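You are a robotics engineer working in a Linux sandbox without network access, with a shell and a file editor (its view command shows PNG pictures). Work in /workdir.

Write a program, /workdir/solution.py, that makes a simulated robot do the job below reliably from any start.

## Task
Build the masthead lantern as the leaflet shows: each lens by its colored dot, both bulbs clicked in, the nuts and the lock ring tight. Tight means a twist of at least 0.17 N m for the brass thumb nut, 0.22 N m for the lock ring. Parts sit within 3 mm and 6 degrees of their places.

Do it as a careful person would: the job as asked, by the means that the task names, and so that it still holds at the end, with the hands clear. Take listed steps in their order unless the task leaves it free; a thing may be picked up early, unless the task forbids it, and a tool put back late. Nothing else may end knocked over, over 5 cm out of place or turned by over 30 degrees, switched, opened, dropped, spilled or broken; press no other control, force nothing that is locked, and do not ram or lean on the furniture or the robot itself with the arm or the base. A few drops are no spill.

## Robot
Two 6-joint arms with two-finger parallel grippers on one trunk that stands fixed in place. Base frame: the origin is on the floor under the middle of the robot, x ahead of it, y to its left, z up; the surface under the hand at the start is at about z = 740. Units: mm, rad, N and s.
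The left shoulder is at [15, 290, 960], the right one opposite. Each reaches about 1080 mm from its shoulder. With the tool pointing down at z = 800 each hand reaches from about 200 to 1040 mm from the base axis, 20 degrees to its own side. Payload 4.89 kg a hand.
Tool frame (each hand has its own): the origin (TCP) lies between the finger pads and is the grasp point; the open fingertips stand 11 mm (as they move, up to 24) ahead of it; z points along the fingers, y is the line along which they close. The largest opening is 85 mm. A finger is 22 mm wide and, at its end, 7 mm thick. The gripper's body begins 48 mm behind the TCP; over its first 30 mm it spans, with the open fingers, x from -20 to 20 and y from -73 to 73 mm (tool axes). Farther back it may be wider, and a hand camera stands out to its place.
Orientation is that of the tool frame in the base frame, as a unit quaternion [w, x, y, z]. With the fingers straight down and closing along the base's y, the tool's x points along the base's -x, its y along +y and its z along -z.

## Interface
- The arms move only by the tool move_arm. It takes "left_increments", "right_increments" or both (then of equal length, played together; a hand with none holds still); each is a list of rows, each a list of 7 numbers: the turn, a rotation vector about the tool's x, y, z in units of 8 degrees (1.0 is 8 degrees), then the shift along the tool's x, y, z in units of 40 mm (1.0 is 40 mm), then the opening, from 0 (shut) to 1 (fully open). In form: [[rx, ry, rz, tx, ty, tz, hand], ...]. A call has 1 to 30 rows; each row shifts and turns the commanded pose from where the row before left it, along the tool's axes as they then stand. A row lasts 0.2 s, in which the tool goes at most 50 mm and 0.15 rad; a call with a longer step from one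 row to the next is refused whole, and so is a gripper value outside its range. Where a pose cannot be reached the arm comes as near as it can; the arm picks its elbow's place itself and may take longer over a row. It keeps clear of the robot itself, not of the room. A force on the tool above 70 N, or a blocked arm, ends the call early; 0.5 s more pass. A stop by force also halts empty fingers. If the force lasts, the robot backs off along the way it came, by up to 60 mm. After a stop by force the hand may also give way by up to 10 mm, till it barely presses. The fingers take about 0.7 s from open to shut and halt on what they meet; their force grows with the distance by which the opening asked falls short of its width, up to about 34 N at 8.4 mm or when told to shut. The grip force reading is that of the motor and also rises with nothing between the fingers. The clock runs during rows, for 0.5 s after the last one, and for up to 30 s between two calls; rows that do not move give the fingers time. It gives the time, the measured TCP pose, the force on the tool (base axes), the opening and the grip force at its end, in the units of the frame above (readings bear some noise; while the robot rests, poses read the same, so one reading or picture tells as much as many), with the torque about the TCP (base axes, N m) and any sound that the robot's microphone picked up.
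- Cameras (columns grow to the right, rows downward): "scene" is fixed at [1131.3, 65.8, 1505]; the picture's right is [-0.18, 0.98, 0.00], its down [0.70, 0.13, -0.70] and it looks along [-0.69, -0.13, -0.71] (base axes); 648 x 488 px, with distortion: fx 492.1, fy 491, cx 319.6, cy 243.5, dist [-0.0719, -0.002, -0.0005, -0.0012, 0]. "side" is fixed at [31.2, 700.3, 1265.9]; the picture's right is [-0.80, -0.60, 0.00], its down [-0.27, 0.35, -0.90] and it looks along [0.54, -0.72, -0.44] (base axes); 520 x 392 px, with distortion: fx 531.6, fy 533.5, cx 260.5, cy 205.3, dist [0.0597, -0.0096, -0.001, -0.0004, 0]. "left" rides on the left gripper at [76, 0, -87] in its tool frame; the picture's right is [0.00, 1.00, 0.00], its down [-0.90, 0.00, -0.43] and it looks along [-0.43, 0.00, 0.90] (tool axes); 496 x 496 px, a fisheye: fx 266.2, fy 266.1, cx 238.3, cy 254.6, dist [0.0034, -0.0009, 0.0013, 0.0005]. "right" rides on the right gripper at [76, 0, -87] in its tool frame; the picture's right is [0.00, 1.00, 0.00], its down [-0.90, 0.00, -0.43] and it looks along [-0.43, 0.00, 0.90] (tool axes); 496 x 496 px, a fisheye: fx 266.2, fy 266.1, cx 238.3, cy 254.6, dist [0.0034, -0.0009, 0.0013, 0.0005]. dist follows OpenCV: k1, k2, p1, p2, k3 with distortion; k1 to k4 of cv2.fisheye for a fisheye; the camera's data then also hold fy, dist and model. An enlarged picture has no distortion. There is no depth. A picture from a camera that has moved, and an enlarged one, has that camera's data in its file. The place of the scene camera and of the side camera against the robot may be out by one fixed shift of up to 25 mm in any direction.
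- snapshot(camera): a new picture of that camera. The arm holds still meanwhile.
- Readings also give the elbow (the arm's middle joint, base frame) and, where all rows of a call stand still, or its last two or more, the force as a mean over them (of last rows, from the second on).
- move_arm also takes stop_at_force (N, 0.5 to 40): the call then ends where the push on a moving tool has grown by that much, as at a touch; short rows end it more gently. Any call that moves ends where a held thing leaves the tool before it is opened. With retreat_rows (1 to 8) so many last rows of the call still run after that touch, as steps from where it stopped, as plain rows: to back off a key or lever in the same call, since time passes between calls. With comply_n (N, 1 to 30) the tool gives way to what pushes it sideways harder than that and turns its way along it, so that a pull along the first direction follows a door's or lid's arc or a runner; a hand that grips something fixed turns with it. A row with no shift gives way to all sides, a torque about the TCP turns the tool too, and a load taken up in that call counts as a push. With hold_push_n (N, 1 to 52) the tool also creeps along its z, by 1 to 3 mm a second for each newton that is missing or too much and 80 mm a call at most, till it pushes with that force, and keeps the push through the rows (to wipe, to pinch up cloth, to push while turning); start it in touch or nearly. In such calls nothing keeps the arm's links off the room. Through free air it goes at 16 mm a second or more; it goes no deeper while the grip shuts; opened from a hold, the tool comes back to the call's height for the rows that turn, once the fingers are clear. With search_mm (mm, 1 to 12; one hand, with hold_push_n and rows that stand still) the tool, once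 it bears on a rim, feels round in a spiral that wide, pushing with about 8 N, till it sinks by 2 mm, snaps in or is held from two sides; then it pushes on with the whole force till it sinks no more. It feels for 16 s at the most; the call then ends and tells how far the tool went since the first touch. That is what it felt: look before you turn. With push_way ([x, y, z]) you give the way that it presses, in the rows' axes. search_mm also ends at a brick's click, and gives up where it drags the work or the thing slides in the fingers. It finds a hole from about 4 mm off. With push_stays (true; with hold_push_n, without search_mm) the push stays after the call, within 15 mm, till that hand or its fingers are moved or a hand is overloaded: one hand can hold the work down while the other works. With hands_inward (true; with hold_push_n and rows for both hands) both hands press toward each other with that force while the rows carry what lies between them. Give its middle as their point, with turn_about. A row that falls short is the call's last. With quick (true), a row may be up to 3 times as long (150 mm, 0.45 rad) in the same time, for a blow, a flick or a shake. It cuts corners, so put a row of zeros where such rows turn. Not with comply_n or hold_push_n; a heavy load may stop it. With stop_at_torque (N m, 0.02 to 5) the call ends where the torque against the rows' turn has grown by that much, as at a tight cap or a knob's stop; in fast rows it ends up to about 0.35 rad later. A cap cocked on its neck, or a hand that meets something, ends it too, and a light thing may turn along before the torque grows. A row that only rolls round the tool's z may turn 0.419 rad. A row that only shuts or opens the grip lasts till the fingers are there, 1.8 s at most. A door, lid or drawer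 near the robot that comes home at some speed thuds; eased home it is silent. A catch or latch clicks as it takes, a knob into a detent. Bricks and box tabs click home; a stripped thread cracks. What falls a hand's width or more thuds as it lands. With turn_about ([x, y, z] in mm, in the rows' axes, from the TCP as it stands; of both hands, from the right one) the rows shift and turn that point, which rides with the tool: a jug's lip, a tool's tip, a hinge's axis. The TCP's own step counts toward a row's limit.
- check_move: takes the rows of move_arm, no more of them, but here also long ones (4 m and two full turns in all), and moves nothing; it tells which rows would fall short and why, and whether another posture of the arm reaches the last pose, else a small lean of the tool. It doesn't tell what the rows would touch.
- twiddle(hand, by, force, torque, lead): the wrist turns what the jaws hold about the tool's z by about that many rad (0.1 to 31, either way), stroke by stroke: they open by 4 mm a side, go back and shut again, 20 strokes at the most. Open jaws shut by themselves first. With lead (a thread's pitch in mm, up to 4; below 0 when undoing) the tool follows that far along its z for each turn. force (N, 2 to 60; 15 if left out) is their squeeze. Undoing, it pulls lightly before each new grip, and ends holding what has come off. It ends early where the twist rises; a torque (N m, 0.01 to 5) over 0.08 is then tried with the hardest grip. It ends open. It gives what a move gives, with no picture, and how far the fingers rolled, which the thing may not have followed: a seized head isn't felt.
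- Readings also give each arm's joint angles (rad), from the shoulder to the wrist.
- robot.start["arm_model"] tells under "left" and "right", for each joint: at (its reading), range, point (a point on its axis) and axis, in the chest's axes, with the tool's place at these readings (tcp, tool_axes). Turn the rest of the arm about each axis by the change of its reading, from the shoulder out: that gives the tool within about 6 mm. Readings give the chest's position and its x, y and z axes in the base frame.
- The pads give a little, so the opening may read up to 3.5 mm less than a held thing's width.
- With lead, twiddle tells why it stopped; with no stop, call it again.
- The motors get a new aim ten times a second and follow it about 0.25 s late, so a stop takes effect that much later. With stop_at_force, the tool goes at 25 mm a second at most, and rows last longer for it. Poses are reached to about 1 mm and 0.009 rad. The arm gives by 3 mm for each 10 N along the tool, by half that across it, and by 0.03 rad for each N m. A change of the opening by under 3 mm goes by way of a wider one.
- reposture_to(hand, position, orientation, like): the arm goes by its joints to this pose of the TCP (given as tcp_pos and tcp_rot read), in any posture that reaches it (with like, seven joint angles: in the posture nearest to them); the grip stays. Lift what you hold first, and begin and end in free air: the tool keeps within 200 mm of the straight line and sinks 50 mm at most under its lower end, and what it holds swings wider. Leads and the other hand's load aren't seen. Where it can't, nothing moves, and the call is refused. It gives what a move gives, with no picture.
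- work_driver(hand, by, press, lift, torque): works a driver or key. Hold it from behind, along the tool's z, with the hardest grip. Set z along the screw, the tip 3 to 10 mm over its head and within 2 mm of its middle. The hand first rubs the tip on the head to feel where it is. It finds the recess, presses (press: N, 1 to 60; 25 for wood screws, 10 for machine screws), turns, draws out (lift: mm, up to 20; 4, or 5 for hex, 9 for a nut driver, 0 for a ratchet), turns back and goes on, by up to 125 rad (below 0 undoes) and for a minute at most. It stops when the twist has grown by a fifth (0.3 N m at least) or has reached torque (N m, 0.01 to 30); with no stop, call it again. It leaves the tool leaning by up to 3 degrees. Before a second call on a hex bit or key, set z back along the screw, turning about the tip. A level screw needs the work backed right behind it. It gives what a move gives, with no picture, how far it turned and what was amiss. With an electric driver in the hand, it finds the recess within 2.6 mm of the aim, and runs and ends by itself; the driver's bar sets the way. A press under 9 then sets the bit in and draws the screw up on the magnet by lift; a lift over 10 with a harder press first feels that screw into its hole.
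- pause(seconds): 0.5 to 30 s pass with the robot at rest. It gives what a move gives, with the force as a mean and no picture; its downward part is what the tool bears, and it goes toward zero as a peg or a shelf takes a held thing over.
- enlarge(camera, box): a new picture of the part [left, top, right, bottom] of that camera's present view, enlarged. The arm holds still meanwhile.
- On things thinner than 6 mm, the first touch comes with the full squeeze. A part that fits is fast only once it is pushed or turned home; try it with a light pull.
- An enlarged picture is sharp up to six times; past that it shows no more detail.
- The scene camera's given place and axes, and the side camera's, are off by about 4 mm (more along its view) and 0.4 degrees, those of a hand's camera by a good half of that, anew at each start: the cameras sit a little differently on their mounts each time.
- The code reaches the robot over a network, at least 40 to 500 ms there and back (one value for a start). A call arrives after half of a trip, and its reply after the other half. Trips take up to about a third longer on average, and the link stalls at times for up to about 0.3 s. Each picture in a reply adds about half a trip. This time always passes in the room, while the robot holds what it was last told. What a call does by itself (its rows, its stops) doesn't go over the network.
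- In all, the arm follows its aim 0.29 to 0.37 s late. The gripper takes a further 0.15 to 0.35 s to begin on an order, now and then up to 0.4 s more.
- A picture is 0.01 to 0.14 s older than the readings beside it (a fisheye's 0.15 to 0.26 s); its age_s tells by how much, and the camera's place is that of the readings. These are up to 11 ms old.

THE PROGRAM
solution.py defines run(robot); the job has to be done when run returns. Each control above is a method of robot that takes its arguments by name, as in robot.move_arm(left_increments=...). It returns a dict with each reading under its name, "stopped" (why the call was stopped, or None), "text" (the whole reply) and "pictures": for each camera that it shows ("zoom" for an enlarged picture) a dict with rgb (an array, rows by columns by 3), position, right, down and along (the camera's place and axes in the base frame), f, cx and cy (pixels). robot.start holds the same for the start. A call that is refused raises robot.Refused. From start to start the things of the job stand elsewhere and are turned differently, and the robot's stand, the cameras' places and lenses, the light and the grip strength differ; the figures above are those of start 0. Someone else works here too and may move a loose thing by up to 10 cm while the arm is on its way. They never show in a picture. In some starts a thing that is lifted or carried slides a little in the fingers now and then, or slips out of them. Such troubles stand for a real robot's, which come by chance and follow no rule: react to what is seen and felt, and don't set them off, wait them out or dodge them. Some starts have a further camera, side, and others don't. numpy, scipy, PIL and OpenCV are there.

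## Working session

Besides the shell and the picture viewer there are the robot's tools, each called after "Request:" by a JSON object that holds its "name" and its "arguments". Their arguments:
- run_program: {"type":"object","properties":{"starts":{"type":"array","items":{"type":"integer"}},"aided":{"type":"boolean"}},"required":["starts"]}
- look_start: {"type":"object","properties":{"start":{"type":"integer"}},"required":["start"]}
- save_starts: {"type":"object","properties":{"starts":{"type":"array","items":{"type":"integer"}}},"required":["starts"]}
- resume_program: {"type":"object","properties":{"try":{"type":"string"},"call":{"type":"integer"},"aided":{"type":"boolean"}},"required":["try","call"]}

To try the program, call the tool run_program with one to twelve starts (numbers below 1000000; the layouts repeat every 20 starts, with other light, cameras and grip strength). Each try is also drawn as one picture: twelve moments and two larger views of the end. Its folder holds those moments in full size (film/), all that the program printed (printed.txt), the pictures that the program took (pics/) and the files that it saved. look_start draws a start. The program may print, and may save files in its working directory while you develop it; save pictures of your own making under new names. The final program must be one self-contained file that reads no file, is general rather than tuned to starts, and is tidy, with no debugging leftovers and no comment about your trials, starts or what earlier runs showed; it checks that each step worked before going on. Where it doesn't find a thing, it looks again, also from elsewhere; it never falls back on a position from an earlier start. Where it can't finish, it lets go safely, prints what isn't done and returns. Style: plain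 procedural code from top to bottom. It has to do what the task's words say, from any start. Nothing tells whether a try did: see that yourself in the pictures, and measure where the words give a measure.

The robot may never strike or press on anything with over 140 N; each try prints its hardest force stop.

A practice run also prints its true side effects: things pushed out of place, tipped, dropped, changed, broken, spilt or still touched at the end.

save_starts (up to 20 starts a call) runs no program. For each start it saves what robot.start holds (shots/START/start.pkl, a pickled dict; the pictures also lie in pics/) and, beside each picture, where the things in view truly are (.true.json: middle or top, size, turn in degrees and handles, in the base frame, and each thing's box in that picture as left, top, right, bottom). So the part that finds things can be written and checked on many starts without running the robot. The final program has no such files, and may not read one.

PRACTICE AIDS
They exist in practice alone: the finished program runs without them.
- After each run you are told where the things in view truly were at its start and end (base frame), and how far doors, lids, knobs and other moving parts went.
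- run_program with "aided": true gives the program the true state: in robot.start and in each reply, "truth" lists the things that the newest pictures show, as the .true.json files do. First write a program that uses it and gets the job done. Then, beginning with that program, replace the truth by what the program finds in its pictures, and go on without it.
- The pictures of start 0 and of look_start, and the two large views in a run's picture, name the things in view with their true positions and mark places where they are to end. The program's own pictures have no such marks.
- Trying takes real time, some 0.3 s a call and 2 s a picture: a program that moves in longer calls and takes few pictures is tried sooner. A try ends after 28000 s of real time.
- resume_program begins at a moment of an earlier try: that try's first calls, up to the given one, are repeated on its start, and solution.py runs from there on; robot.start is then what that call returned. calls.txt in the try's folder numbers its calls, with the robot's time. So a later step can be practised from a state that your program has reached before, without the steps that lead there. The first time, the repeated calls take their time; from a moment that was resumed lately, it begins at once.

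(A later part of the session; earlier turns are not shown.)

Request:
{"name": "run_program", "arguments": {"starts": [62,64,67,68,71,74], "aided": true}}

```text
start 62: the program ran to its end; ended at 2460 s after 1128 calls; force stops 0; side effects: none; picture: runs/023_start62/film.png
truly, at the start (base frame, mm): lantern base middle [514.0, 80.0, 779.0], turned 61.0 degrees; light screen middle [721.0, 23.0, 772.0], turned 89.0 degrees; light screen middle [351.0, 77.0, 764.0], turned -9.0 degrees; light screen middle [407.0, -197.0, 764.0], turned 52.0 degrees; red lens middle [533.0, 209.0, 764.0], turned 95.0 degrees; green lens middle [429.0, 415.0, 764.0], turned 171.0 degrees; white lens middle [368.0, 240.0, 764.0], turned 163.0 degrees; lantern deck middle [590.0, 346.0, 763.0], turned 69.0 degrees; seal ring middle [709.0, 31.0, 744.0], turned -150.0 degrees; lens dome middle [387.0, -266.0, 760.0], turned -103.0 degrees; wide bulb middle [467.0, -227.0, 758.0], turned 94.0 degrees; slim bulb middle [584.0, -358.0, 759.0], turned 6.0 degrees; brass thumb nut middle [385.0, 26.0, 748.0], turned -88.0 degrees; brass thumb nut middle [385.0, -110.0, 748.0], turned -104.0 degrees; brass thumb nut middle [429.0, -132.0, 748.0], turned -93.0 degrees; lock ring middle [675.0, -260.0, 752.0], turned 48.0 degrees
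truly, at the end (base frame, mm): lantern base middle [514.0, 80.0, 779.0], turned 61.0 degrees; light screen middle [721.0, 22.0, 772.0], turned 90.0 degrees; light screen middle [351.0, 77.0, 764.0], turned -9.0 degrees; light screen middle [407.0, -197.0, 764.0], turned 52.0 degrees; red lens middle [533.0, 209.0, 764.0], turned 95.0 degrees; green lens middle [429.0, 415.0, 764.0], turned 171.0 degrees; white lens middle [368.0, 240.0, 764.0], turned 163.0 degrees; lantern deck middle [590.0, 346.0, 763.0], turned 69.0 degrees; seal ring middle [710.0, 30.0, 744.0], turned -150.0 degrees; lens dome middle [646.0, -124.0, 760.0], turned 54.0 degrees; wide bulb middle [451.0, -241.0, 758.0], turned 2.0 degrees; slim bulb middle [652.0, 166.0, 759.0], turned 34.0 degrees; brass thumb nut middle [628.0, -96.0, 748.0], turned -73.0 degrees; brass thumb nut middle [385.0, -110.0, 748.0], turned -104.0 degrees; brass thumb nut middle [429.0, -132.0, 748.0], turned -93.0 degrees; lock ring middle [432.0, -307.0, 752.0], turned 167.0 degrees
The lantern is built.

start 64: the program ran to its end; ended at 2333 s after 1166 calls; force stops 0; side effects: none; picture: runs/023_start64/film.png
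truly, at the start (base frame, mm): lantern base middle [391.0, 91.0, 779.0], turned 175.0 degrees; light screen middle [440.0, -67.0, 764.0], turned 180.0 degrees; light screen middle [345.0, -194.0, 764.0], turned -60.0 degrees; light screen middle [425.0, -168.0, 751.0], turned -154.0 degrees; red lens middle [443.0, 228.0, 764.0], turned -26.0 degrees; green lens middle [390.0, 439.0, 764.0], turned -80.0 degrees; white lens middle [345.0, 293.0, 764.0], turned 95.0 degrees; lantern deck middle [600.0, 334.0, 763.0], turned 0.0 degrees; seal ring middle [581.0, -24.0, 744.0], turned 8.0 degrees; lens dome middle [612.0, -380.0, 760.0], turned 73.0 degrees; wide bulb middle [629.0, -166.0, 758.0], turned 111.0 degrees; slim bulb middle [479.0, -349.0, 759.0], turned 91.0 degrees; brass thumb nut middle [305.0, -52.0, 748.0], turned 123.0 degrees; brass thumb nut middle [377.0, -168.0, 748.0], turned -1.0 degrees; brass thumb nut middle [328.0, -121.0, 748.0], turned -165.0 degrees; lock ring middle [646.0, -245.0, 752.0], turned -9.0 degrees
truly, at the end (base frame, mm): lantern base middle [391.0, 91.0, 779.0], turned 175.0 degrees; light screen middle [440.0, -67.0, 764.0], turned 180.0 degrees; light screen middle [345.0, -194.0, 764.0], turned -60.0 degrees; light screen middle [424.0, -168.0, 744.0], turned -156.0 degrees; red lens middle [443.0, 228.0, 764.0], turned -26.0 degrees; green lens middle [390.0, 439.0, 764.0], turned -80.0 degrees; white lens middle [345.0, 293.0, 764.0], turned 95.0 degrees; lantern deck middle [600.0, 334.0, 763.0], turned 0.0 degrees; seal ring middle [581.0, -24.0, 744.0], turned 8.0 degrees; lens dome middle [525.0, 203.0, 760.0], turned 1.0 degrees; wide bulb middle [605.0, 189.0, 758.0], turned 57.0 degrees; slim bulb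 middle [496.0, -5.0, 759.0], turned -55.0 degrees; brass thumb nut middle [624.0, 86.0, 748.0], turned -105.0 degrees; brass thumb nut middle [377.0, -168.0, 748.0], turned -1.0 degrees; brass thumb nut middle [601.0, -192.0, 748.0], turned 105.0 degrees; lock ring middle [656.0, -71.0, 752.0], turned 169.0 degrees
The lantern is built.

start 67: the program ran to its end; ended at 2416 s after 1336 calls; force stops 0; side effects: none; picture: runs/023_start67/film.png
truly, at the start (base frame, mm): lantern base middle [612.0, 108.0, 779.0], turned -62.0 degrees; light screen middle [412.0, 216.0, 764.0], turned -103.0 degrees; light screen middle [697.0, -87.0, 764.0], turned -5.0 degrees; light screen middle [451.0, -99.0, 764.0], turned 124.0 degrees; red lens middle [534.0, 261.0, 764.0], turned -84.0 degrees; green lens middle [411.0, 471.0, 764.0], turned -153.0 degrees; white lens middle [441.0, 345.0, 764.0], turned 171.0 degrees; lantern deck middle [579.0, 404.0, 763.0], turned 130.0 degrees; seal ring middle [611.0, -61.0, 744.0], turned -173.0 degrees; lens dome middle [677.0, -293.0, 760.0], turned 131.0 degrees; wide bulb middle [675.0, -123.0, 758.0], turned -84.0 degrees; slim bulb middle [467.0, -290.0, 759.0], turned 111.0 degrees; brass thumb nut middle [428.0, -13.0, 748.0], turned 175.0 degrees; brass thumb nut middle [396.0, -66.0, 748.0], turned 124.0 degrees; brass thumb nut middle [452.0, -199.0, 748.0], turned -18.0 degrees; lock ring middle [792.0, -65.0, 752.0], turned 153.0 degrees
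truly, at the end (base frame, mm): lantern base middle [612.0, 108.0, 779.0], turned -62.0 degrees; light screen middle [412.0, 216.0, 764.0], turned -103.0 degrees; light screen middle [675.0, -112.0, 744.0], turned -48.0 degrees; light screen middle [451.0, -99.0, 764.0], turned 124.0 degrees; red lens middle [534.0, 261.0, 764.0], turned -84.0 degrees; green lens middle [411.0, 471.0, 764.0], turned -153.0 degrees; white lens middle [441.0, 345.0, 764.0], turned 171.0 degrees; lantern deck middle [579.0, 404.0, 763.0], turned 130.0 degrees; seal ring middle [611.0, -61.0, 744.0], turned -173.0 degrees; lens dome middle [406.0, 77.0, 760.0], turned 56.0 degrees; wide bulb middle [636.0, -135.0, 750.0], turned -92.0 degrees; slim bulb middle [676.0, -8.0, 759.0], turned -123.0 degrees; brass thumb nut middle [387.0, -178.0, 748.0], turned -131.0 degrees; brass thumb nut middle [370.0, -71.0, 748.0], turned -38.0 degrees; brass thumb nut middle [456.0, -197.0, 748.0], turned -17.0 degrees; lock ring middle [415.0, -15.0, 752.0], turned -31.0 degrees
The lantern is built.

start 68: the program ran to its end; ended at 2429 s after 1234 calls; force stops 0; side effects: none; picture: runs/023_start68/film.png
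truly, at the start (base frame, mm): lantern base middle [401.0, 145.0, 779.0], turned -73.0 degrees; light screen middle [528.0, 19.0, 778.0], turned -135.0 degrees; light screen middle [529.0, -131.0, 778.0], turned 101.0 degrees; light screen middle [501.0, -273.0, 764.0], turned 37.0 degrees; red lens middle [416.0, 321.0, 764.0], turned 150.0 degrees; green lens middle [371.0, 417.0, 764.0], turned -68.0 degrees; white lens middle [314.0, 305.0, 764.0], turned 102.0 degrees; lantern deck middle [559.0, 485.0, 763.0], turned 68.0 degrees; seal ring middle [571.0, 82.0, 744.0], turned 89.0 degrees; lens dome middle [655.0, -107.0, 760.0], turned -104.0 degrees; wide bulb middle [617.0, -6.0, 758.0], turned 60.0 degrees; slim bulb middle [374.0, -164.0, 759.0], turned -47.0 degrees; brass thumb nut middle [389.0, 12.0, 748.0], turned 98.0 degrees; brass thumb nut middle [338.0, 18.0, 748.0], turned -89.0 degrees; brass thumb nut middle [335.0, -85.0, 748.0], turned 99.0 degrees; lock ring middle [602.0, -198.0, 752.0], turned -101.0 degrees
truly, at the end (base frame, mm): lantern base middle [401.0, 145.0, 779.0], turned -73.0 degrees; light screen middle [526.0, 4.0, 778.0], turned -136.0 degrees; light screen middle [514.0, -152.0, 758.0], turned 129.0 degrees; light screen middle [501.0, -273.0, 764.0], turned 37.0 degrees; red lens middle [416.0, 321.0, 764.0], turned 150.0 degrees; green lens middle [371.0, 417.0, 764.0], turned -68.0 degrees; white lens middle [314.0, 305.0, 764.0], turned 102.0 degrees; lantern deck middle [559.0, 485.0, 763.0], turned 68.0 degrees; seal ring middle [571.0, 82.0, 744.0], turned 89.0 degrees; lens dome middle [421.0, -246.0, 760.0], turned 123.0 degrees; wide bulb middle [627.0, 162.0, 758.0], turned 43.0 degrees; slim bulb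 middle [647.0, -151.0, 759.0], turned -100.0 degrees; brass thumb nut middle [544.0, 210.0, 748.0], turned -77.0 degrees; brass thumb nut middle [338.0, 18.0, 748.0], turned -89.0 degrees; brass thumb nut middle [710.0, -77.0, 748.0], turned 15.0 degrees; lock ring middle [522.0, 146.0, 752.0], turned 146.0 degrees
The lantern is built.

start 71: the program ran to its end; ended at 2373 s after 1253 calls; force stops 0; side effects: none; picture: runs/023_start71/film.png
truly, at the start (base frame, mm): lantern base middle [624.0, 90.0, 779.0], turned 99.0 degrees; light screen middle [350.0, -258.0, 764.0], turned 58.0 degrees; light screen middle [647.0, -351.0, 764.0], turned -124.0 degrees; light screen middle [493.0, -14.0, 764.0], turned -5.0 degrees; red lens middle [491.0, 217.0, 764.0], turned -170.0 degrees; green lens middle [405.0, 307.0, 764.0], turned -104.0 degrees; white lens middle [448.0, 85.0, 764.0], turned -127.0 degrees; lantern deck middle [667.0, 371.0, 763.0], turned -30.0 degrees; seal ring middle [741.0, -69.0, 744.0], turned 139.0 degrees; lens dome middle [733.0, -185.0, 760.0], turned -18.0 degrees; wide bulb middle [601.0, -230.0, 749.0], turned -104.0 degrees; slim bulb middle [586.0, -338.0, 759.0], turned 51.0 degrees; brass thumb nut middle [393.0, -138.0, 748.0], turned -22.0 degrees; brass thumb nut middle [468.0, -143.0, 748.0], turned -4.0 degrees; brass thumb nut middle [445.0, -198.0, 748.0], turned -137.0 degrees; lock ring middle [648.0, -253.0, 752.0], turned 15.0 degrees
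truly, at the end (base frame, mm): lantern base middle [624.0, 90.0, 779.0], turned 99.0 degrees; light screen middle [350.0, -258.0, 764.0], turned 58.0 degrees; light screen middle [647.0, -351.0, 764.0], turned -124.0 degrees; light screen middle [493.0, -14.0, 764.0], turned -5.0 degrees; red lens middle [491.0, 217.0, 764.0], turned -170.0 degrees; green lens middle [405.0, 308.0, 764.0], turned -103.0 degrees; white lens middle [445.0, 69.0, 764.0], turned -105.0 degrees; lantern deck middle [667.0, 371.0, 763.0], turned -30.0 degrees; seal ring middle [741.0, -69.0, 744.0], turned 139.0 degrees; lens dome middle [395.0, 4.0, 760.0], turned -30.0 degrees; wide bulb middle [431.0, -262.0, 757.0], turned -33.0 degrees; slim bulb middle [460.0, 126.0, 759.0], turned 138.0 degrees; brass thumb nut middle [393.0, -139.0, 748.0], turned -21.0 degrees; brass thumb nut middle [412.0, 282.0, 752.0], turned -4.0 degrees; brass thumb nut middle [445.0, -200.0, 748.0], turned -137.0 degrees; lock ring middle [739.0, 17.0, 752.0], turned -129.0 degrees
The lantern is built.

start 74: the program ran to its end; ended at 2479 s after 1131 calls; force stops 0; side effects: none; picture: runs/023_start74/film.png
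truly, at the start (base frame, mm): lantern base middle [605.0, 232.0, 779.0], turned -100.0 degrees; light screen middle [732.0, -2.0, 764.0], turned -143.0 degrees; light screen middle [754.0, 228.0, 764.0], turned -175.0 degrees; light screen middle [663.0, 8.0, 764.0], turned 138.0 degrees; red lens middle [514.0, 386.0, 764.0], turned 88.0 degrees; green lens middle [529.0, 539.0, 764.0], turned 126.0 degrees; white lens middle [440.0, 280.0, 764.0], turned -123.0 degrees; lantern deck middle [780.0, 506.0, 763.0], turned -47.0 degrees; seal ring middle [681.0, 39.0, 744.0], turned -8.0 degrees; lens dome middle [779.0, 63.0, 760.0], turned 87.0 degrees; wide bulb middle [467.0, -114.0, 758.0], turned -89.0 degrees; slim bulb middle [498.0, -159.0, 759.0], turned 23.0 degrees; brass thumb nut middle [477.0, 59.0, 748.0], turned 104.0 degrees; brass thumb nut middle [495.0, -57.0, 748.0], turned -100.0 degrees; brass thumb nut middle [444.0, 8.0, 748.0], turned 77.0 degrees; lock ring middle [760.0, -118.0, 752.0], turned 67.0 degrees
truly, at the end (base frame, mm): lantern base middle [606.0, 234.0, 779.0], turned -101.0 degrees; light screen middle [732.0, -2.0, 764.0], turned -143.0 degrees; light screen middle [754.0, 228.0, 764.0], turned -175.0 degrees; light screen middle [663.0, 8.0, 764.0], turned 138.0 degrees; red lens middle [514.0, 386.0, 764.0], turned 88.0 degrees; green lens middle [529.0, 539.0, 764.0], turned 126.0 degrees; white lens middle [440.0, 282.0, 764.0], turned -123.0 degrees; lantern deck middle [780.0, 506.0, 763.0], turned -47.0 degrees; seal ring middle [681.0, 39.0, 744.0], turned -8.0 degrees; lens dome middle [461.0, 113.0, 760.0], turned -6.0 degrees; wide bulb middle [673.0, -122.0, 758.0], turned 124.0 degrees; slim bulb middle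 [446.0, -133.0, 759.0], turned -169.0 degrees; brass thumb nut middle [479.0, 201.0, 748.0], turned -136.0 degrees; brass thumb nut middle [495.0, -57.0, 748.0], turned -100.0 degrees; brass thumb nut middle [444.0, 8.0, 748.0], turned 77.0 degrees; lock ring middle [452.0, -237.0, 752.0], turned -55.0 degrees
The lantern is built.
```

```bash
cd /workdir; ./sm 023 | sed -E 's/\.0//g; s/[][(),]//g'
```

```text
== 023_start62 END t 2460 cpu 95
  0: laid nut 670 -159 748 180
  0: the nut slipped out of the fingers.
  0:   got nut 640 -48 762 0 275
  1: laid dome 672 -205 760 180
  1:   got dome 636 -126 774 0 318
  2: laid lock ring 685 76 755 172
  2:   got lock ring 686 77 770 171 146
  3: laid wide bulb 408 -300 750 90
  3:   got wide bulb 451 -240 773 0 230
  4: laid nut 417 -306 752 90
  4: the fingers did not close on the nut.
  4:   got nut 461 -146 762 0 259
  5: laid lock ring 414 -403 752 180
  5:   got lock ring 430 -308 767 0 522
  6: laid slim bulb 661 57 748 90
  6: the slim bulb is not where it was seen.
  6: the fingers did not close on the slim bulb.
  6:   got slim bulb 653 167 772 0 305
  7: laid nut 627 -97 748 0
  7:   got nut 627 -97 764 0 135
  8: The lantern is built.
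== 023_start64 END t 2332.8 cpu 96
  0: laid nut 558 136 748 180
  0:   got nut 632 73 763 0 273
  1: laid dome 552 111 760 180
  1:   got dome 526 204 774 0 281
  2: laid lock ring 627 118 752 180
  2:   got lock ring 535 67 766 0 294
  3: laid wide bulb 620 117 750 90
  3:   got wide bulb 604 190 772 0 201
  4: laid nut 622 -100 748 180
  4:   got nut 601 -193 763 1 267
  5: laid lock ring 648 -166 752 180
  5:   got lock ring 656 -70 766 0 297
  6: laid slim bulb 541 113 748 90
  6:   got slim bulb 496 -4 773 0 200
  7: laid nut 551 179 748 180
  7:   got nut 624 87 764 1 273
  8: The lantern is built.
== 023_start67 END t 2416.1 cpu 109
  0: laid nut 438 67 748 180
  0:   got nut 473 149 763 1 260
  1: laid dome 429 -21 760 180
  1:   got dome 406 75 774 0 277
  2: laid lock ring 744 -111 769 90
  2:   got lock ring 696 -15 765 0 217
      4   3: the wide bulb is not where it was seen.
  3: the right hand did not get to its place.
  3: the left hand did not get to its place.
  3: the right hand did not get to its place.
  3: GAVE UP wide bulb
  4: laid nut 370 -71 748 180
  4:   got nut 453 -197 763 1 115
  5: laid lock ring 380 -212 752 180
  5:   got lock ring 417 -16 767 0 289
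  6: laid slim bulb 742 6 748 90
  6: the right hand did not get to its place.
  6:   got slim bulb 676 -6 772 0 237
  7: laid nut 417 -341 748 180
  7:   got nut 388 -179 763 0 255
  8: The lantern is built.
== 023_start68 END t 2429.2 cpu 100
  0: laid nut 569 194 748 180
  0: the nut slipped out of the fingers.
  0: the right arm was stopped: stopped in row 1 right hand: the held thing left the tool; the commanded pose is now the measure
  0:   got nut 567 215 764 1 438
  1: laid dome 399 -426 760 180
  1:   got dome 420 -246 775 0 281
  2: laid lock ring 691 -163 752 180
  2:   got lock ring 614 -91 767 0 293
  3: laid wide bulb 488 304 750 90
  3:   got wide bulb 628 157 773 0 213
  4: laid nut 485 277 752 90
  4:   got nut 543 210 762 1 202
  5: laid lock ring 467 254 752 180
  5:   got lock ring 522 143 767 0 293
  6: laid slim bulb 627 -35 748 90
  6:   got slim bulb 646 -151 774 0 201
  7: laid nut 622 -77 748 180
  7:   got nut 709 -79 764 0 274
  8: The lantern is built.
== 023_start71 END t 2373.1 cpu 103
  0: laid nut 647 -159 748 180
  0:   got nut 641 -62 764 0 261
  1: laid dome 397 -103 760 180
  1:   got dome 396 5 774 0 268
  2: laid lock ring None
  2:   got lock ring 412 225 766 0 289
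      2   3: the wide bulb is not where it was seen.
  3: laid wide bulb 421 -340 750 90
  3:   got wide bulb 430 -259 772 0 390
  4: laid nut 649 -96 748 180
  4:   got nut 629 -167 762 0 262
  5: laid lock ring 640 -124 752 180
  5:   got lock ring 740 16 766 0 287
  6: laid slim bulb 408 215 748 90
  6:   got slim bulb 460 127 773 0 201
  7: laid nut 412 282 752 90
      4   7: the nut is not where it was seen.
  7:   got nut 393 -139 763 1 179
  8: The lantern is built.
== 023_start74 END t 2479.2 cpu 93
  0: laid nut 472 -278 752 90
  0:   got nut 549 -234 763 0 234
  1: laid dome 502 214 762 95
  1:   got dome 461 114 774 0 252
  2: laid lock ring 461 -345 752 180
  2:   got lock ring 449 -234 767 0 347
  3: laid wide bulb 704 -57 750 90
  3:   got wide bulb 672 -121 772 0 240
  4: laid nut 438 -115 752 90
  4:   got nut 552 -231 764 1 230
  5: laid lock ring 515 18 752 180
  5:   got lock ring 453 -235 766 0 341
  6: laid slim bulb 386 24 748 91
  6:   got slim bulb 446 -133 772 0 244
  7: laid nut 437 139 748 180
  7:   got nut 479 202 762 0 330
  8: The lantern is built.
```

```bash
cd /workdir && cat > mg <<'P'
#!/bin/sh
# mg RUN STEP : log of a step with only the last fit of each group
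W=${W:-150} /workdir/lg $1 $2 'servo/move|travel/move [lr] .* w [0-9.]+ +$|VIEW.*survey' | awk '/FIT/{l=$0;next} l{print l;l=""} {print}'
P
chmod +x mg; ./mg 023_start71 3 | head -32; echo; ./mg 023_start71 7 | awk '/laid/{on=1} on' | head -14
```

```text
STEP 3 wide bulb t 978.8 cpu 47
539 VIEW 120 free_spot/look_down
 SIGHT wide bulb 8 0.39 [585. -338.] err [-16.1 -107.8 7.9] tilt 180.0/90 | 0.25 [600. -231.] err [-0.8 -1.2 0.4] tilt 90.0/90 | 0.21 [396. -144.] err
542 VIEW 121 fetch/find/look_down
 SIGHT wide bulb 1 0.40 [587. -338.] err [-13.6 -108.3 7.9] tilt 180.0/90
544 VIEW 122 fetch/find
 SIGHT wide bulb 1 0.43 [585. -338.] err [-16.2 -108.1 7.9] tilt 180.0/90 | 0.26 [592. -230.] err [-9.4 -0.1 7.9] tilt 180.0/90 | 0.20 [611. -240.] er
547 VIEW 123 fetch/examine
 FIT examine/measure wide bulb q0.41 [588.3 -339.4 739.5] y-0.4 d [0.2 -0.2 0.] err [-12.8 -109.4 7.9] tilt 0.0/90
PRINT Setback: the wide bulb is not where it was seen.
576 VIEW 132 free_spot/look_down
579 VIEW 133 fetch/find/look_down
 SIGHT wide bulb 1 0.41 [586. -337.] err [-14.7 -106.7 7.9] tilt 180.0/90
581 VIEW 134 fetch/find
 SIGHT wide bulb 1 0.43 [585. -338.] err [-16.4 -107.9 7.9] tilt 180.0/90 | 0.27 [591. -230.] err [-9.9 0.4 7.9] tilt 180.0/90 | 0.20 [611. -240.] err
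584 VIEW 135 fetch/examine
 FIT examine/measure wide bulb q0.44 [588. -337. 739.5] y0.0 d [0.3 -0.1 0.] err [-13.1 -107. 7.9] tilt 0.0/90
PRINT Setback: the wide bulb is not where it was seen.
613 VIEW 144 free_spot/look_down
616 VIEW 145 fetch/find/look_down
 SIGHT wide bulb 1 0.43 [587. -339.] err [-13.7 -108.6 7.9] tilt 180.0/90
618 VIEW 146 fetch/find
 SIGHT wide bulb 1 0.43 [585. -338.] err [-15.6 -108.1 7.9] tilt 180.0/90 | 0.26 [591. -232.] err [-9.6 -2.4 7.9] tilt 180.0/90 | 0.20 [611. -240.] er
621 VIEW 147 fetch/find/look_down
 SIGHT wide bulb 1 0.64 [600. -230.] err [-0.6 0.3 0.4] tilt 90.0/90
624 VIEW 148 fetch/examine
 FIT examine/measure wide bulb q0.80 [583.5 -225.3 749.4] y-13.3 d [-0. 0.1 0.] err [-0.6 0.7 0.4] tilt 90.0/90
627 VIEW 149 fetch/free_spot/look_down
630 VIEW 150 fetch/find/look_down
 SIGHT wide bulb 1 0.67 [600. -229.] err [-0.6 1. 0.4] tilt 90.0/90
633 VIEW 151 fetch/examine
 FIT examine/measure wide bulb q0.81 [583.5 -225.3 749.4] y-13.5 d [-0. -0.2 0.] err [-0.6 0.6 0.4] tilt 90.0/90

PRINT laid nut ([412.0, 282.0, 752.0], 90)
1196 VIEW 265 fetch/find/look_down
 SIGHT nut 1 
1198 VIEW 266 fetch/find
 SIGHT nut 1 0.31 [412. 283.] err [0.2 0.5 -0.8] tilt 90.0/90
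1202 VIEW 267 fetch/find/look_down
 SIGHT nut 1 0.62 [412. 282.] err [0. 0.5 -0.8] tilt 90.0/90
1205 VIEW 268 fetch/examine
 FIT examine/measure nut q0.21 [413. 290.3 751.2] y-95.9 d [-0.1 -0.1 0.] err [0.2 0.4 -0.8] tilt 90.0/90
PRINT Setback: the nut is not where it was seen.
1208 VIEW 269 fetch/find/look_down
 SIGHT nut 1 0.63 [412. 283.] err [0.2 0.7 -0.8] tilt 90.0/90
1210 VIEW 270 fetch/find
 SIGHT nut 1 0.43 [412. 282.] err [0.1 0.5 -0.8] tilt 90.0/90
```

```bash
cd /workdir && ./mg 023_start67 3 | grep -E 'examine|PRINT|STOP|approach|MOVED' | head -40; ./sv 023_start71 0.75 267 268f
```

```text
531 VIEW 120 fetch/examine
 FIT examine/measure wide bulb q0.46 [468.3 -290.5 774.3] y-180.0 d [0.2 -0.1 0.] err [-167.8 -155.5 6.9] tilt 180.0/90
PRINT Setback: the wide bulb is not where it was seen.
568 VIEW 132 fetch/examine
 FIT examine/measure wide bulb q0.44 [468.4 -291.1 739.5] y-0.2 d [0.1 -0.3 0.] err [-167.7 -156.1 6.9] tilt 0.0/90
PRINT Setback: the wide bulb is not where it was seen.
610 VIEW 146 fetch/examine
 FIT examine/measure wide bulb q0.18 [450.9 -200. 739.5] y0.1 d [-0.3 -0.5 0.] err [-185.1 -65. 6.9] tilt 0.0/90
PRINT Setback: the wide bulb is not where it was seen.
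660 VIEW 163 fetch/examine
 FIT examine/measure wide bulb q0.77 [653.9 -136. 749.4] y178.6 d [-0. -0.1 -0.] err [0.5 -0.6 -0.6] tilt 90.0/90
669 VIEW 166 fetch/examine
 FIT examine/measure wide bulb q0.45 [651.1 -136. 749.4] y178.6 d [0.5 -0.1 0.] err [-2.3 -0.5 -0.6] tilt 90.0/90
PRINT Setback: the wide bulb is not where it was seen.
706 VIEW 178 fetch/examine
 FIT examine/measure wide bulb q0.53 [651.9 -136.1 749.4] y178.1 d [1.1 -0.3 -0.] err [-1.5 -0.5 -0.6] tilt 90.0/90
717 VIEW 182 fetch/examine
 FIT examine/measure wide bulb q0.80 [653.7 -135.7 749.4] y179.4 d [0.1 0.1 -0.] err [0.3 -0.5 -0.6] tilt 90.0/90
719 t1265 close_on/approach r [651.5 -136. 769.3] y179.5 w 25.4 
PRINT Setback: the right hand did not get to its place.
760 VIEW 194 fetch/examine
 FIT examine/measure wide bulb q0.83 [653.2 -135.4 749.4] y179.3 d [-0.5 -0.1 -0.] err [-0.2 -0.2 -0.6] tilt 90.0/90
771 VIEW 198 fetch/examine
 FIT examine/measure wide bulb q0.81 [653.4 -135.9 749.4] y178.0 d [-0.2 -0. -0.] err [0. -0.3 -0.6] tilt 90.0/90
773 t1366 close_on/approach l [654. -137.7 769.7] y178.1 w 25.7 
PRINT Setback: the left hand did not get to its place.
814 VIEW 210 fetch/examine
 FIT examine/measure wide bulb q0.53 [652.1 -136. 749.5] y178.4 d [1.5 -0.4 -0.] err [-1.2 -0.5 -0.5] tilt 90.1/90
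825 VIEW 214 fetch/examine
 FIT examine/measure wide bulb q0.78 [653.6 -136.3 749.4] y177.8 d [0.1 0.3 -0.] err [0.2 -0.7 -0.6] tilt 90.0/90
827 t1458 close_on/approach r [651.9 -137.5 769.2] y177.8 w 25.4 
PRINT Setback: the right hand did not get to its place.
PRINT GAVE UP wide bulb
```

View /workdir/tmp/a.png

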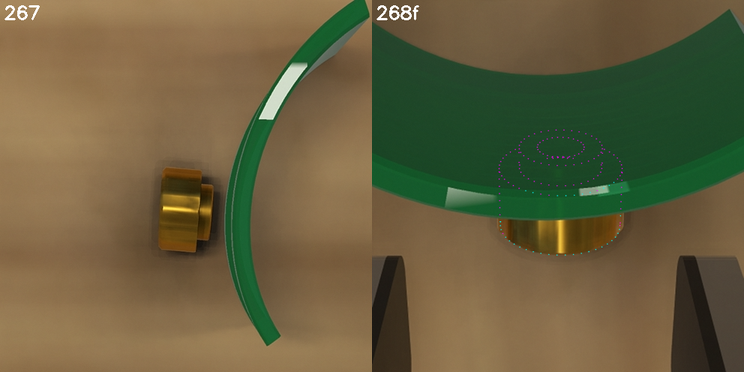

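```bash
cd /workdir && for a in "62 0" "68 0" "62 4" "62 5" "62 6"; do set -- $a; echo "== $a"; W=170 ./mg 023_start$1 $2 | awk '/laid/{on=1} on' | grep -E 'hand_over|PRINT|STOP|MOVED|put_down|reach|pick_up/close' | head -24; done
```

```text
== 62 0
PRINT laid nut ([670.0, -159.0, 748.0], 180)
149 t290 pick_up/close_on/set_opening r [669.3 -159.8 773.8] y-0.0 w 22.8 
151 t294 hand_over/travel r [656.3 -156.7 851.7] y6.8 F [1.2, 0.4, -1.1] w 0.0 STOP the held thing left the tool; the commanded pose is now the measured one 
 MOVED brass thumb nut [671.0, -159.0, 762.0] 165.0 -> [677.0, -129.0, 752.0] 135.0 90
PRINT Setback: the nut slipped out of the fingers.
173 t334 pick_up/close_on/set_opening r [669.3 -136.8 768.] y45.0 w 23.0 
176 t347 fetch/hand_over l [478.9 -61. 963.1] y-90.6 w 34.7 
178 VIEW 49 fetch/hand_over
180 VIEW 50 fetch/hand_over
 FIT fetch/hand_over nut q0.82 [480. -117.7 903.9] y92.0 d [-0. 1.7 -0.6] err [0.1 0.8 -0.3] tilt 43.7/44
184 t359 hand_over/close_on/set_opening l [480.4 -94.1 928.8] y-91.4 w 23.1 
185 t361 hand_over/release/set_opening r [479.7 -132. 913.3] y89.5 w 34.5 
186 t364 hand_over/release r [478.8 -156.5 938.] y89.5 w 34.5 
187 t366 fetch/hand_over r [478.1 -241.3 1023.3] y89.8 w 34.5 
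190 t379 hand_over/put_down l [639.7 -47.1 784.4] y0.3 w 23.1 
191 t384 hand_over/put_down/press l [639.8 -46.8 775.] y0.3 F [0.3, -0.4, 2.4] w 23.1 
192 t386 put_down/release/set_opening l [639.6 -46.7 774.7] y0.3 w 34.4 
193 t388 put_down/release l [639.3 -46.9 808.8] y0.3 w 34.7 
206 t412 pick_up/close_on/set_opening l [639.4 -46.6 766.7] y0.1 w 23.2 
PRINT got nut ([640.0, -48.0, 762.0], 0) 275
211 t422 put_down l [639.4 -45.6 775.8] y0.1 w 23.2 
212 t426 put_down/press l [639.8 -45.7 766.9] y0.1 F [-0.4, -0.4, -0.1] w 23.2 
213 t429 put_down/press l [639.8 -45.7 766.9] y0.1 F [-0.2, 0.3, 3.2] w 23.2 
214 t430 put_down/release/set_opening l [640. -45.6 765.8] y0.1 w 34.9 
== 68 0
PRINT laid nut ([569.0, 194.0, 748.0], 180)
152 t256 pick_up/close_on/set_opening r [568.1 194. 771.9] y0.2 w 24.0 
155 t269 fetch/hand_over l [479.7 6.5 934.3] y-90.3 w 33.8 
157 VIEW 43 fetch/hand_over
159 VIEW 44 fetch/hand_over
 FIT fetch/hand_over nut q0.84 [479.5 -54.7 905.5] y-90.5 d [-0.3 -0.4 0.] err [-0.4 -0.2 -0.3] tilt 135.4/135
164 t280 hand_over/close_on/set_opening l [479.5 -27.4 902.6] y-90.2 w 23.8 
165 t282 hand_over/release/set_opening r [479.5 -65.9 916.3] y89.9 w 34.2 
166 t284 hand_over/release r [481.5 -90.2 939.7] y89.9 w 34.8 
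167 t285 fetch/hand_over r [481.3 -176.1 1027.3] y89.8 w 34.8 
170 t298 hand_over/put_down l [491.3 281.4 779.5] y0.1 w 23.8 
171 t302 hand_over/put_down/press l [491.3 281.2 769.2] y0.1 F [-0.4, -1.1, 3.0] w 23.8 
172 t305 put_down/release/set_opening l [491.3 281.3 768.2] y0.1 w 34.5 
 MOVED brass thumb nut [504.0, 281.0, 752.0] 91.0 -> [504.0, 285.0, 752.0] 91.0 90
173 t307 put_down/release l [490.1 282.3 802.1] y0.1 w 34.5 
187 t336 pick_up/close_on/set_opening l [515. 284.3 766.9] y-176.3 w 23.3 
190 t348 fetch/hand_over r [474.4 -111.6 967.8] y89.4 w 34.3 
192 VIEW 47 fetch/hand_over
194 VIEW 48 fetch/hand_over
 FIT fetch/hand_over nut q0.81 [476.9 -51.3 907.4] y-91.0 d [-0. 0.2 0.6] err [-0.2 -0.8 0.2] tilt 44.1/44
197 t358 hand_over/close_on/set_opening r [476.2 -74.5 931.9] y89.2 w 23.5 
198 t359 hand_over/release/set_opening l [477.2 -38. 915.7] y-90.6 w 34.4 
199 t361 hand_over/release l [476.9 -14.2 940.4] y-90.6 w 34.4 
200 t363 fetch/hand_over l [477.7 71. 1025.4] y-90.6 w 34.4 
== 62 4
PRINT laid nut ([417.0, -306.0, 752.0], 90)
620 t1320 pick_up/close_on/set_opening r [416.1 -316.6 768.8] y82.8 w 23.7 
623 t1332 fetch/hand_over l [478.7 -61.1 964.2] y-90.2 w 34.7 
625 VIEW 145 fetch/hand_over
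627 VIEW 146 fetch/hand_over
 FIT fetch/hand_over nut q0.84 [479.6 -120.1 904.3] y85.9 d [-0.1 1.4 -0.3] err [-0.3 0.4 0.1] tilt 43.9/44
630 t1342 hand_over/close_on/set_opening l [479.6 -96.2 928.4] y-90.3 w 23.9 
631 t1344 hand_over/release/set_opening r [479.7 -134.8 914.] y89.9 w 34.2 
632 t1347 hand_over/release r [479.4 -158.3 939.6] y89.9 w 34.2 
633 t1349 fetch/hand_over r [479.6 -242.8 1025.3] y90.2 w 34.2 
636 t1362 hand_over/put_down l [462.4 -187.1 784.] y-0.1 w 23.9 
637 t1367 hand_over/put_down/press l [462.4 -187.2 774.6] y-0.1 F [-0.3, 0.3, 3.0] w 23.9 
638 t1369 put_down/release/set_opening l [462.5 -187.1 773.9] y-0.1 w 34.9 
639 t1371 put_down/release l [462.4 -186.7 808.6] y-0.1 w 34.9 
 MOVED brass thumb nut [463.0, -187.0, 748.0] -38.0 -> [461.0, -146.0, 748.0] -38.0 0
649 t1392 pick_up/close_on/set_opening l [463.1 -186.9 766.2] y-44.8 w 0.0 
650 t1394 pick_up/close_on/set_opening l [463.1 -186.9 766.2] y-44.8 w 34.9 
651 t1396 pick_up/close_on l [463.6 -187.5 807.1] y-44.8 w 34.9 
PRINT Setback: the fingers did not close on the nut.
666 t1430 pick_up/close_on/set_opening r [461.1 -146.3 766.5] y-0.0 w 23.5 
PRINT got nut ([461.0, -146.0, 762.0], 0) 259
671 t1439 put_down r [460.1 -146.6 774.7] y-0.0 w 23.5 
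672 t1443 put_down/press r [460.3 -146.5 766.3] y-0.0 F [-1.0, -0.5, 2.3] w 23.5 
673 t1445 put_down/release/set_opening r [460.3 -146.3 765.6] y-0.0 w 34.6 
== 62 5
PRINT laid lock ring ([414.0, -403.0, 752.0], 180)
828 t1800 pick_up/close_on/set_opening r [414.8 -403. 771.3] y-44.2 w 56.9 
831 t1815 fetch/hand_over l [480.8 -58.3 933.1] y-90.1 w 67.9 
833 VIEW 186 fetch/hand_over
835 VIEW 187 fetch/hand_over
 FIT fetch/hand_over lock ring q0.82 [481.1 -120.9 904.6] y-54.8 d [0. -1.2 0.] err [0.2 -0.9 -0.4] tilt 134.6/135
841 t1831 hand_over/close_on/set_opening l [481. -94.7 896.9] y-89.7 w 56.9 
842 t1833 hand_over/release/set_opening r [480.8 -125.3 911.] y90.0 w 68.4 
843 t1836 hand_over/release r [480.7 -150.8 936.6] y90.0 w 68.4 
844 t1837 fetch/hand_over r [477.8 -234.3 1022.2] y89.9 w 68.4 
847 t1851 hand_over/put_down l [418.7 -309.6 791.3] y0.3 w 56.9 
848 t1855 hand_over/put_down/press l [419. -309.2 780.8] y0.3 F [-1.1, 0.0, 2.8] w 56.9 
849 t1857 put_down/release/set_opening l [419. -309.5 779.9] y0.3 w 68.5 
850 t1860 put_down/release l [419.9 -309.2 814.7] y0.3 w 68.5 
862 t1887 pick_up/close_on/set_opening l [444.4 -310.8 780.4] y-179.9 w 57.1 
865 t1900 fetch/hand_over r [480.1 -178.4 962.2] y89.9 w 68.4 
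867 VIEW 191 fetch/hand_over
869 VIEW 192 fetch/hand_over
 FIT fetch/hand_over lock ring q0.70 [478.7 -118.3 904.3] y-89.8 d [0.2 1. -0.1] err [0.8 1. -0.3] tilt 43.4/44
872 t1912 hand_over/close_on/set_opening r [479.3 -140.3 927.9] y90.1 w 57.0 
873 t1913 hand_over/release/set_opening l [478.1 -110.4 911.8] y-90.0 w 68.3 
874 t1916 hand_over/release l [478.2 -85.5 936.5] y-90.0 w 68.3 
875 t1918 fetch/hand_over l [479. -0.6 1022.7] y-89.9 w 68.3 
878 t1931 hand_over/put_down r [431.3 -308.6 782.] y-0.3 w 57.0 
== 62 6
PRINT laid slim bulb ([661.0, 57.0, 748.0], 90)
PRINT Setback: the slim bulb is not where it was seen.
987 t2143 pick_up/close_on/set_opening r [664.8 75.3 768.7] y-92.4 w 15.6 
 MOVED slim bulb [661.0, 56.0, 748.0] -4.0 -> [664.0, 55.0, 748.0] -3.0 90
988 t2145 pick_up/close_on/set_opening r [664.8 75.3 768.7] y-92.4 w 22.0 
989 t2147 pick_up/close_on r [665.9 78.9 810.] y-92.4 w 22.0 
PRINT Setback: the fingers did not close on the slim bulb.
1013 t2199 pick_up/close_on/set_opening l [663.7 40.9 764.9] y88.5 w 10.9 
1017 t2216 fetch/hand_over r [479. -188.9 974.2] y90.3 w 26.6 
1019 VIEW 229 fetch/hand_over
1021 VIEW 230 fetch/hand_over
 FIT fetch/hand_over slim bulb q0.85 [479.2 -118.1 903.5] y-89.8 d [-0.2 2.2 -1.7] err [-0.8 0.7 -0.1] tilt 44.7/45
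1025 t2228 hand_over/close_on/set_opening r [479.1 -150.4 936.3] y89.8 w 15.5 
1026 t2230 hand_over/release/set_opening l [479.5 -110.5 919.5] y-89.8 w 21.4 
1027 t2232 hand_over/release l [479.9 -85.9 944.3] y-89.8 w 21.4 
1028 t2234 fetch/hand_over l [478.6 -2.4 1027.3] y-90.1 w 21.4 
1031 t2248 hand_over/put_down r [653.6 165.9 795.6] y-0.0 w 15.5 
1032 t2253 hand_over/put_down/press r [654. 166.2 784.7] y-0.0 F [-0.1, 0.1, 3.0] w 15.5 
1033 t2255 put_down/release/set_opening r [654.1 166.2 784.7] y-0.0 w 26.7 
1034 t2258 put_down/release r [653.5 166. 818.9] y-0.0 w 26.7 
1045 t2285 pick_up/close_on/set_opening l [654. 166.8 784.5] y-0.1 w 15.5 
PRINT got slim bulb ([653.0, 167.0, 772.0], 0) 305
1050 t2294 put_down l [652.7 166.2 794.5] y0.3 w 15.5 
1051 t2299 put_down/press l [652.8 166. 784.6] y0.3 F [-0.3, 0.0, 2.4] w 15.5 
```

```bash
cd /workdir && grep -B2 -A4 'held thing left' runs/023_start68/log.txt | cut -c1-200 | sed -E 's/ +/ /g'; ./mg 023_start62 6 | awk '/laid/{on=1} on' | head -14;  ./mg 023_start62 5 | grep -E 'SIGHT|PRINT' | cut -c1-120
```

```text
 MOVED brass thumb nut [477.0, -56.0, 913.0] 148.0 -> [503.0, 369.0, 748.0] -38.0 180
PRINT Setback: the nut slipped out of the fingers.
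203 t374 park/travel/move r [505.5 278.3 823.8] y-0.0 F [-0.3, -0.5, -0.1] Mz -0.02 w 0.0 STOP stopped in row 1 (right hand): the held thing left the tool; the commanded pose is now the measured one 
PRINT Setback: the right arm was stopped: stopped in row 1 (right hand): the held thing left the tool; the commanded pose is now the measured one.
204 t380 park/travel/move r [ 418.1 -498.6 999.8] y0.0 F [-0.7, -0.5, -0.1] Mz -0.01 w 0.0 
205 t384 look_down/travel/move l [577.4 285.4 924.9] y-0.1 F [1.0, 0.0, -0.4] Mz -0.02 w 34.4 
207 VIEW 49 fetch/find/look_down
 SIGHT nut 1 
PRINT laid slim bulb ([661.0, 57.0, 748.0], 90)
952 t2092 look_down/travel r [704.9 96.1 1035.5] y-40.3 w 40.6 ['right hand : row 2 (row 2: joint 3 at its end (1 is at the shoulder); short by 6.0 mm
954 VIEW 210 fetch/find/look_down
 SIGHT slim bulb 1 0.33 [665. 58.] err [3.5 1.3 -0.] tilt 90.0/90
956 VIEW 211 fetch/find
 SIGHT slim bulb 1 0.31 [664. 58.] err [3.5 1. -0.] tilt 90.0/90
957 t2098 look_down/travel r [704.6 93.2 1035.4] y-38.3 w 40.6 ['right hand : row 2 (row 2: joint 3 at its end (1 is at the shoulder); short by 4.0 mm
959 VIEW 212 fetch/find/look_down
 SIGHT slim bulb 1 0.39 [661. 58.] err [0.4 1.2 -0.] tilt 90.0/90
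961 VIEW 213 fetch/find
 SIGHT slim bulb 1 0.29 [665. 58.] err [3.5 0.7 -0.] tilt 90.0/90 | 0.15 [537. 17.] err [-124.1 -40.3 -0.] tilt 90.0/90
962 t2104 examine/travel r [703. 92.5 1033.4] y-36.8 w 21.7 ['right hand : row 2 (row 2: joint 3 at its end (1 is at the shoulder); short by 3.0 mm an
964 VIEW 214 fetch/examine
 FIT examine/measure slim bulb q0.00 [661.2 39. 750.5] y89.5 d [0. 0. 0.] err [0.3 0.7 1.2] tilt 94.1/90
 SIGHT lock ring 8 0.46 [688. 79.] err [-0.1 -0.5 -0.7] tilt 180.0/180 | 0.20 [499. 142.] err [-188.7 63. 16.7] tilt 90.
 SIGHT lock ring 1 0.57 [688. 79.] err [0.2 -0.3 -0.7] tilt 180.0/180
 SIGHT lock ring 1 0.57 [688. 78.] err [0.4 -0.9 -0.7] tilt 180.0/180
 SIGHT lock ring 1 0.42 [413. -355.] err [-0.4 0.3 -0.3] tilt 90.0/90
 SIGHT lock ring 1 0.37 [413. -355.] err [-0.5 0.5 -0.3] tilt 90.0/90
 SIGHT lock ring 1 0.31 [410. -344.] err [0.1 0.3 -0.7]
 SIGHT lock ring 1 0.39 [410. -344.] err [-0.4 -0. -0.7]
PRINT laid lock ring ([414.0, -403.0, 752.0], 180)
 SIGHT lock ring 1 0.35 [414. -403.] err [-0.3 -0.1 -0.7] tilt 180.0/180
 SIGHT lock ring 1 0.37 [414. -403.] err [-0.3 0. -0.7] tilt 180.0/180
 SIGHT lock ring 1 0.53 [414. -403.] err [-0.4 0.1 -0.7] tilt 180.0/180
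 SIGHT lock ring 1 0.53 [414. -403.] err [-0.2 0.2 -0.7] tilt 180.0/180
 SIGHT lock ring 1 0.35 [432. -311.] err [0.1 -0. -0.3] tilt 90.0/90 | 0.15 [456. -226.] err [23.6 85.5 -0.3] tilt 90.0/
 SIGHT lock ring 1 0.35 [431. -311.] err [-0.6 0.1 -0.3] tilt 90.0/90
 SIGHT lock ring 1 0.32 [430. -308.] err [0.5 -0.4 -0.7]
 SIGHT lock ring 1 0.40 [430. -309.] err [-0. -0.5 -0.7]
PRINT got lock ring ([430.0, -308.0, 767.0], 0) 522
```

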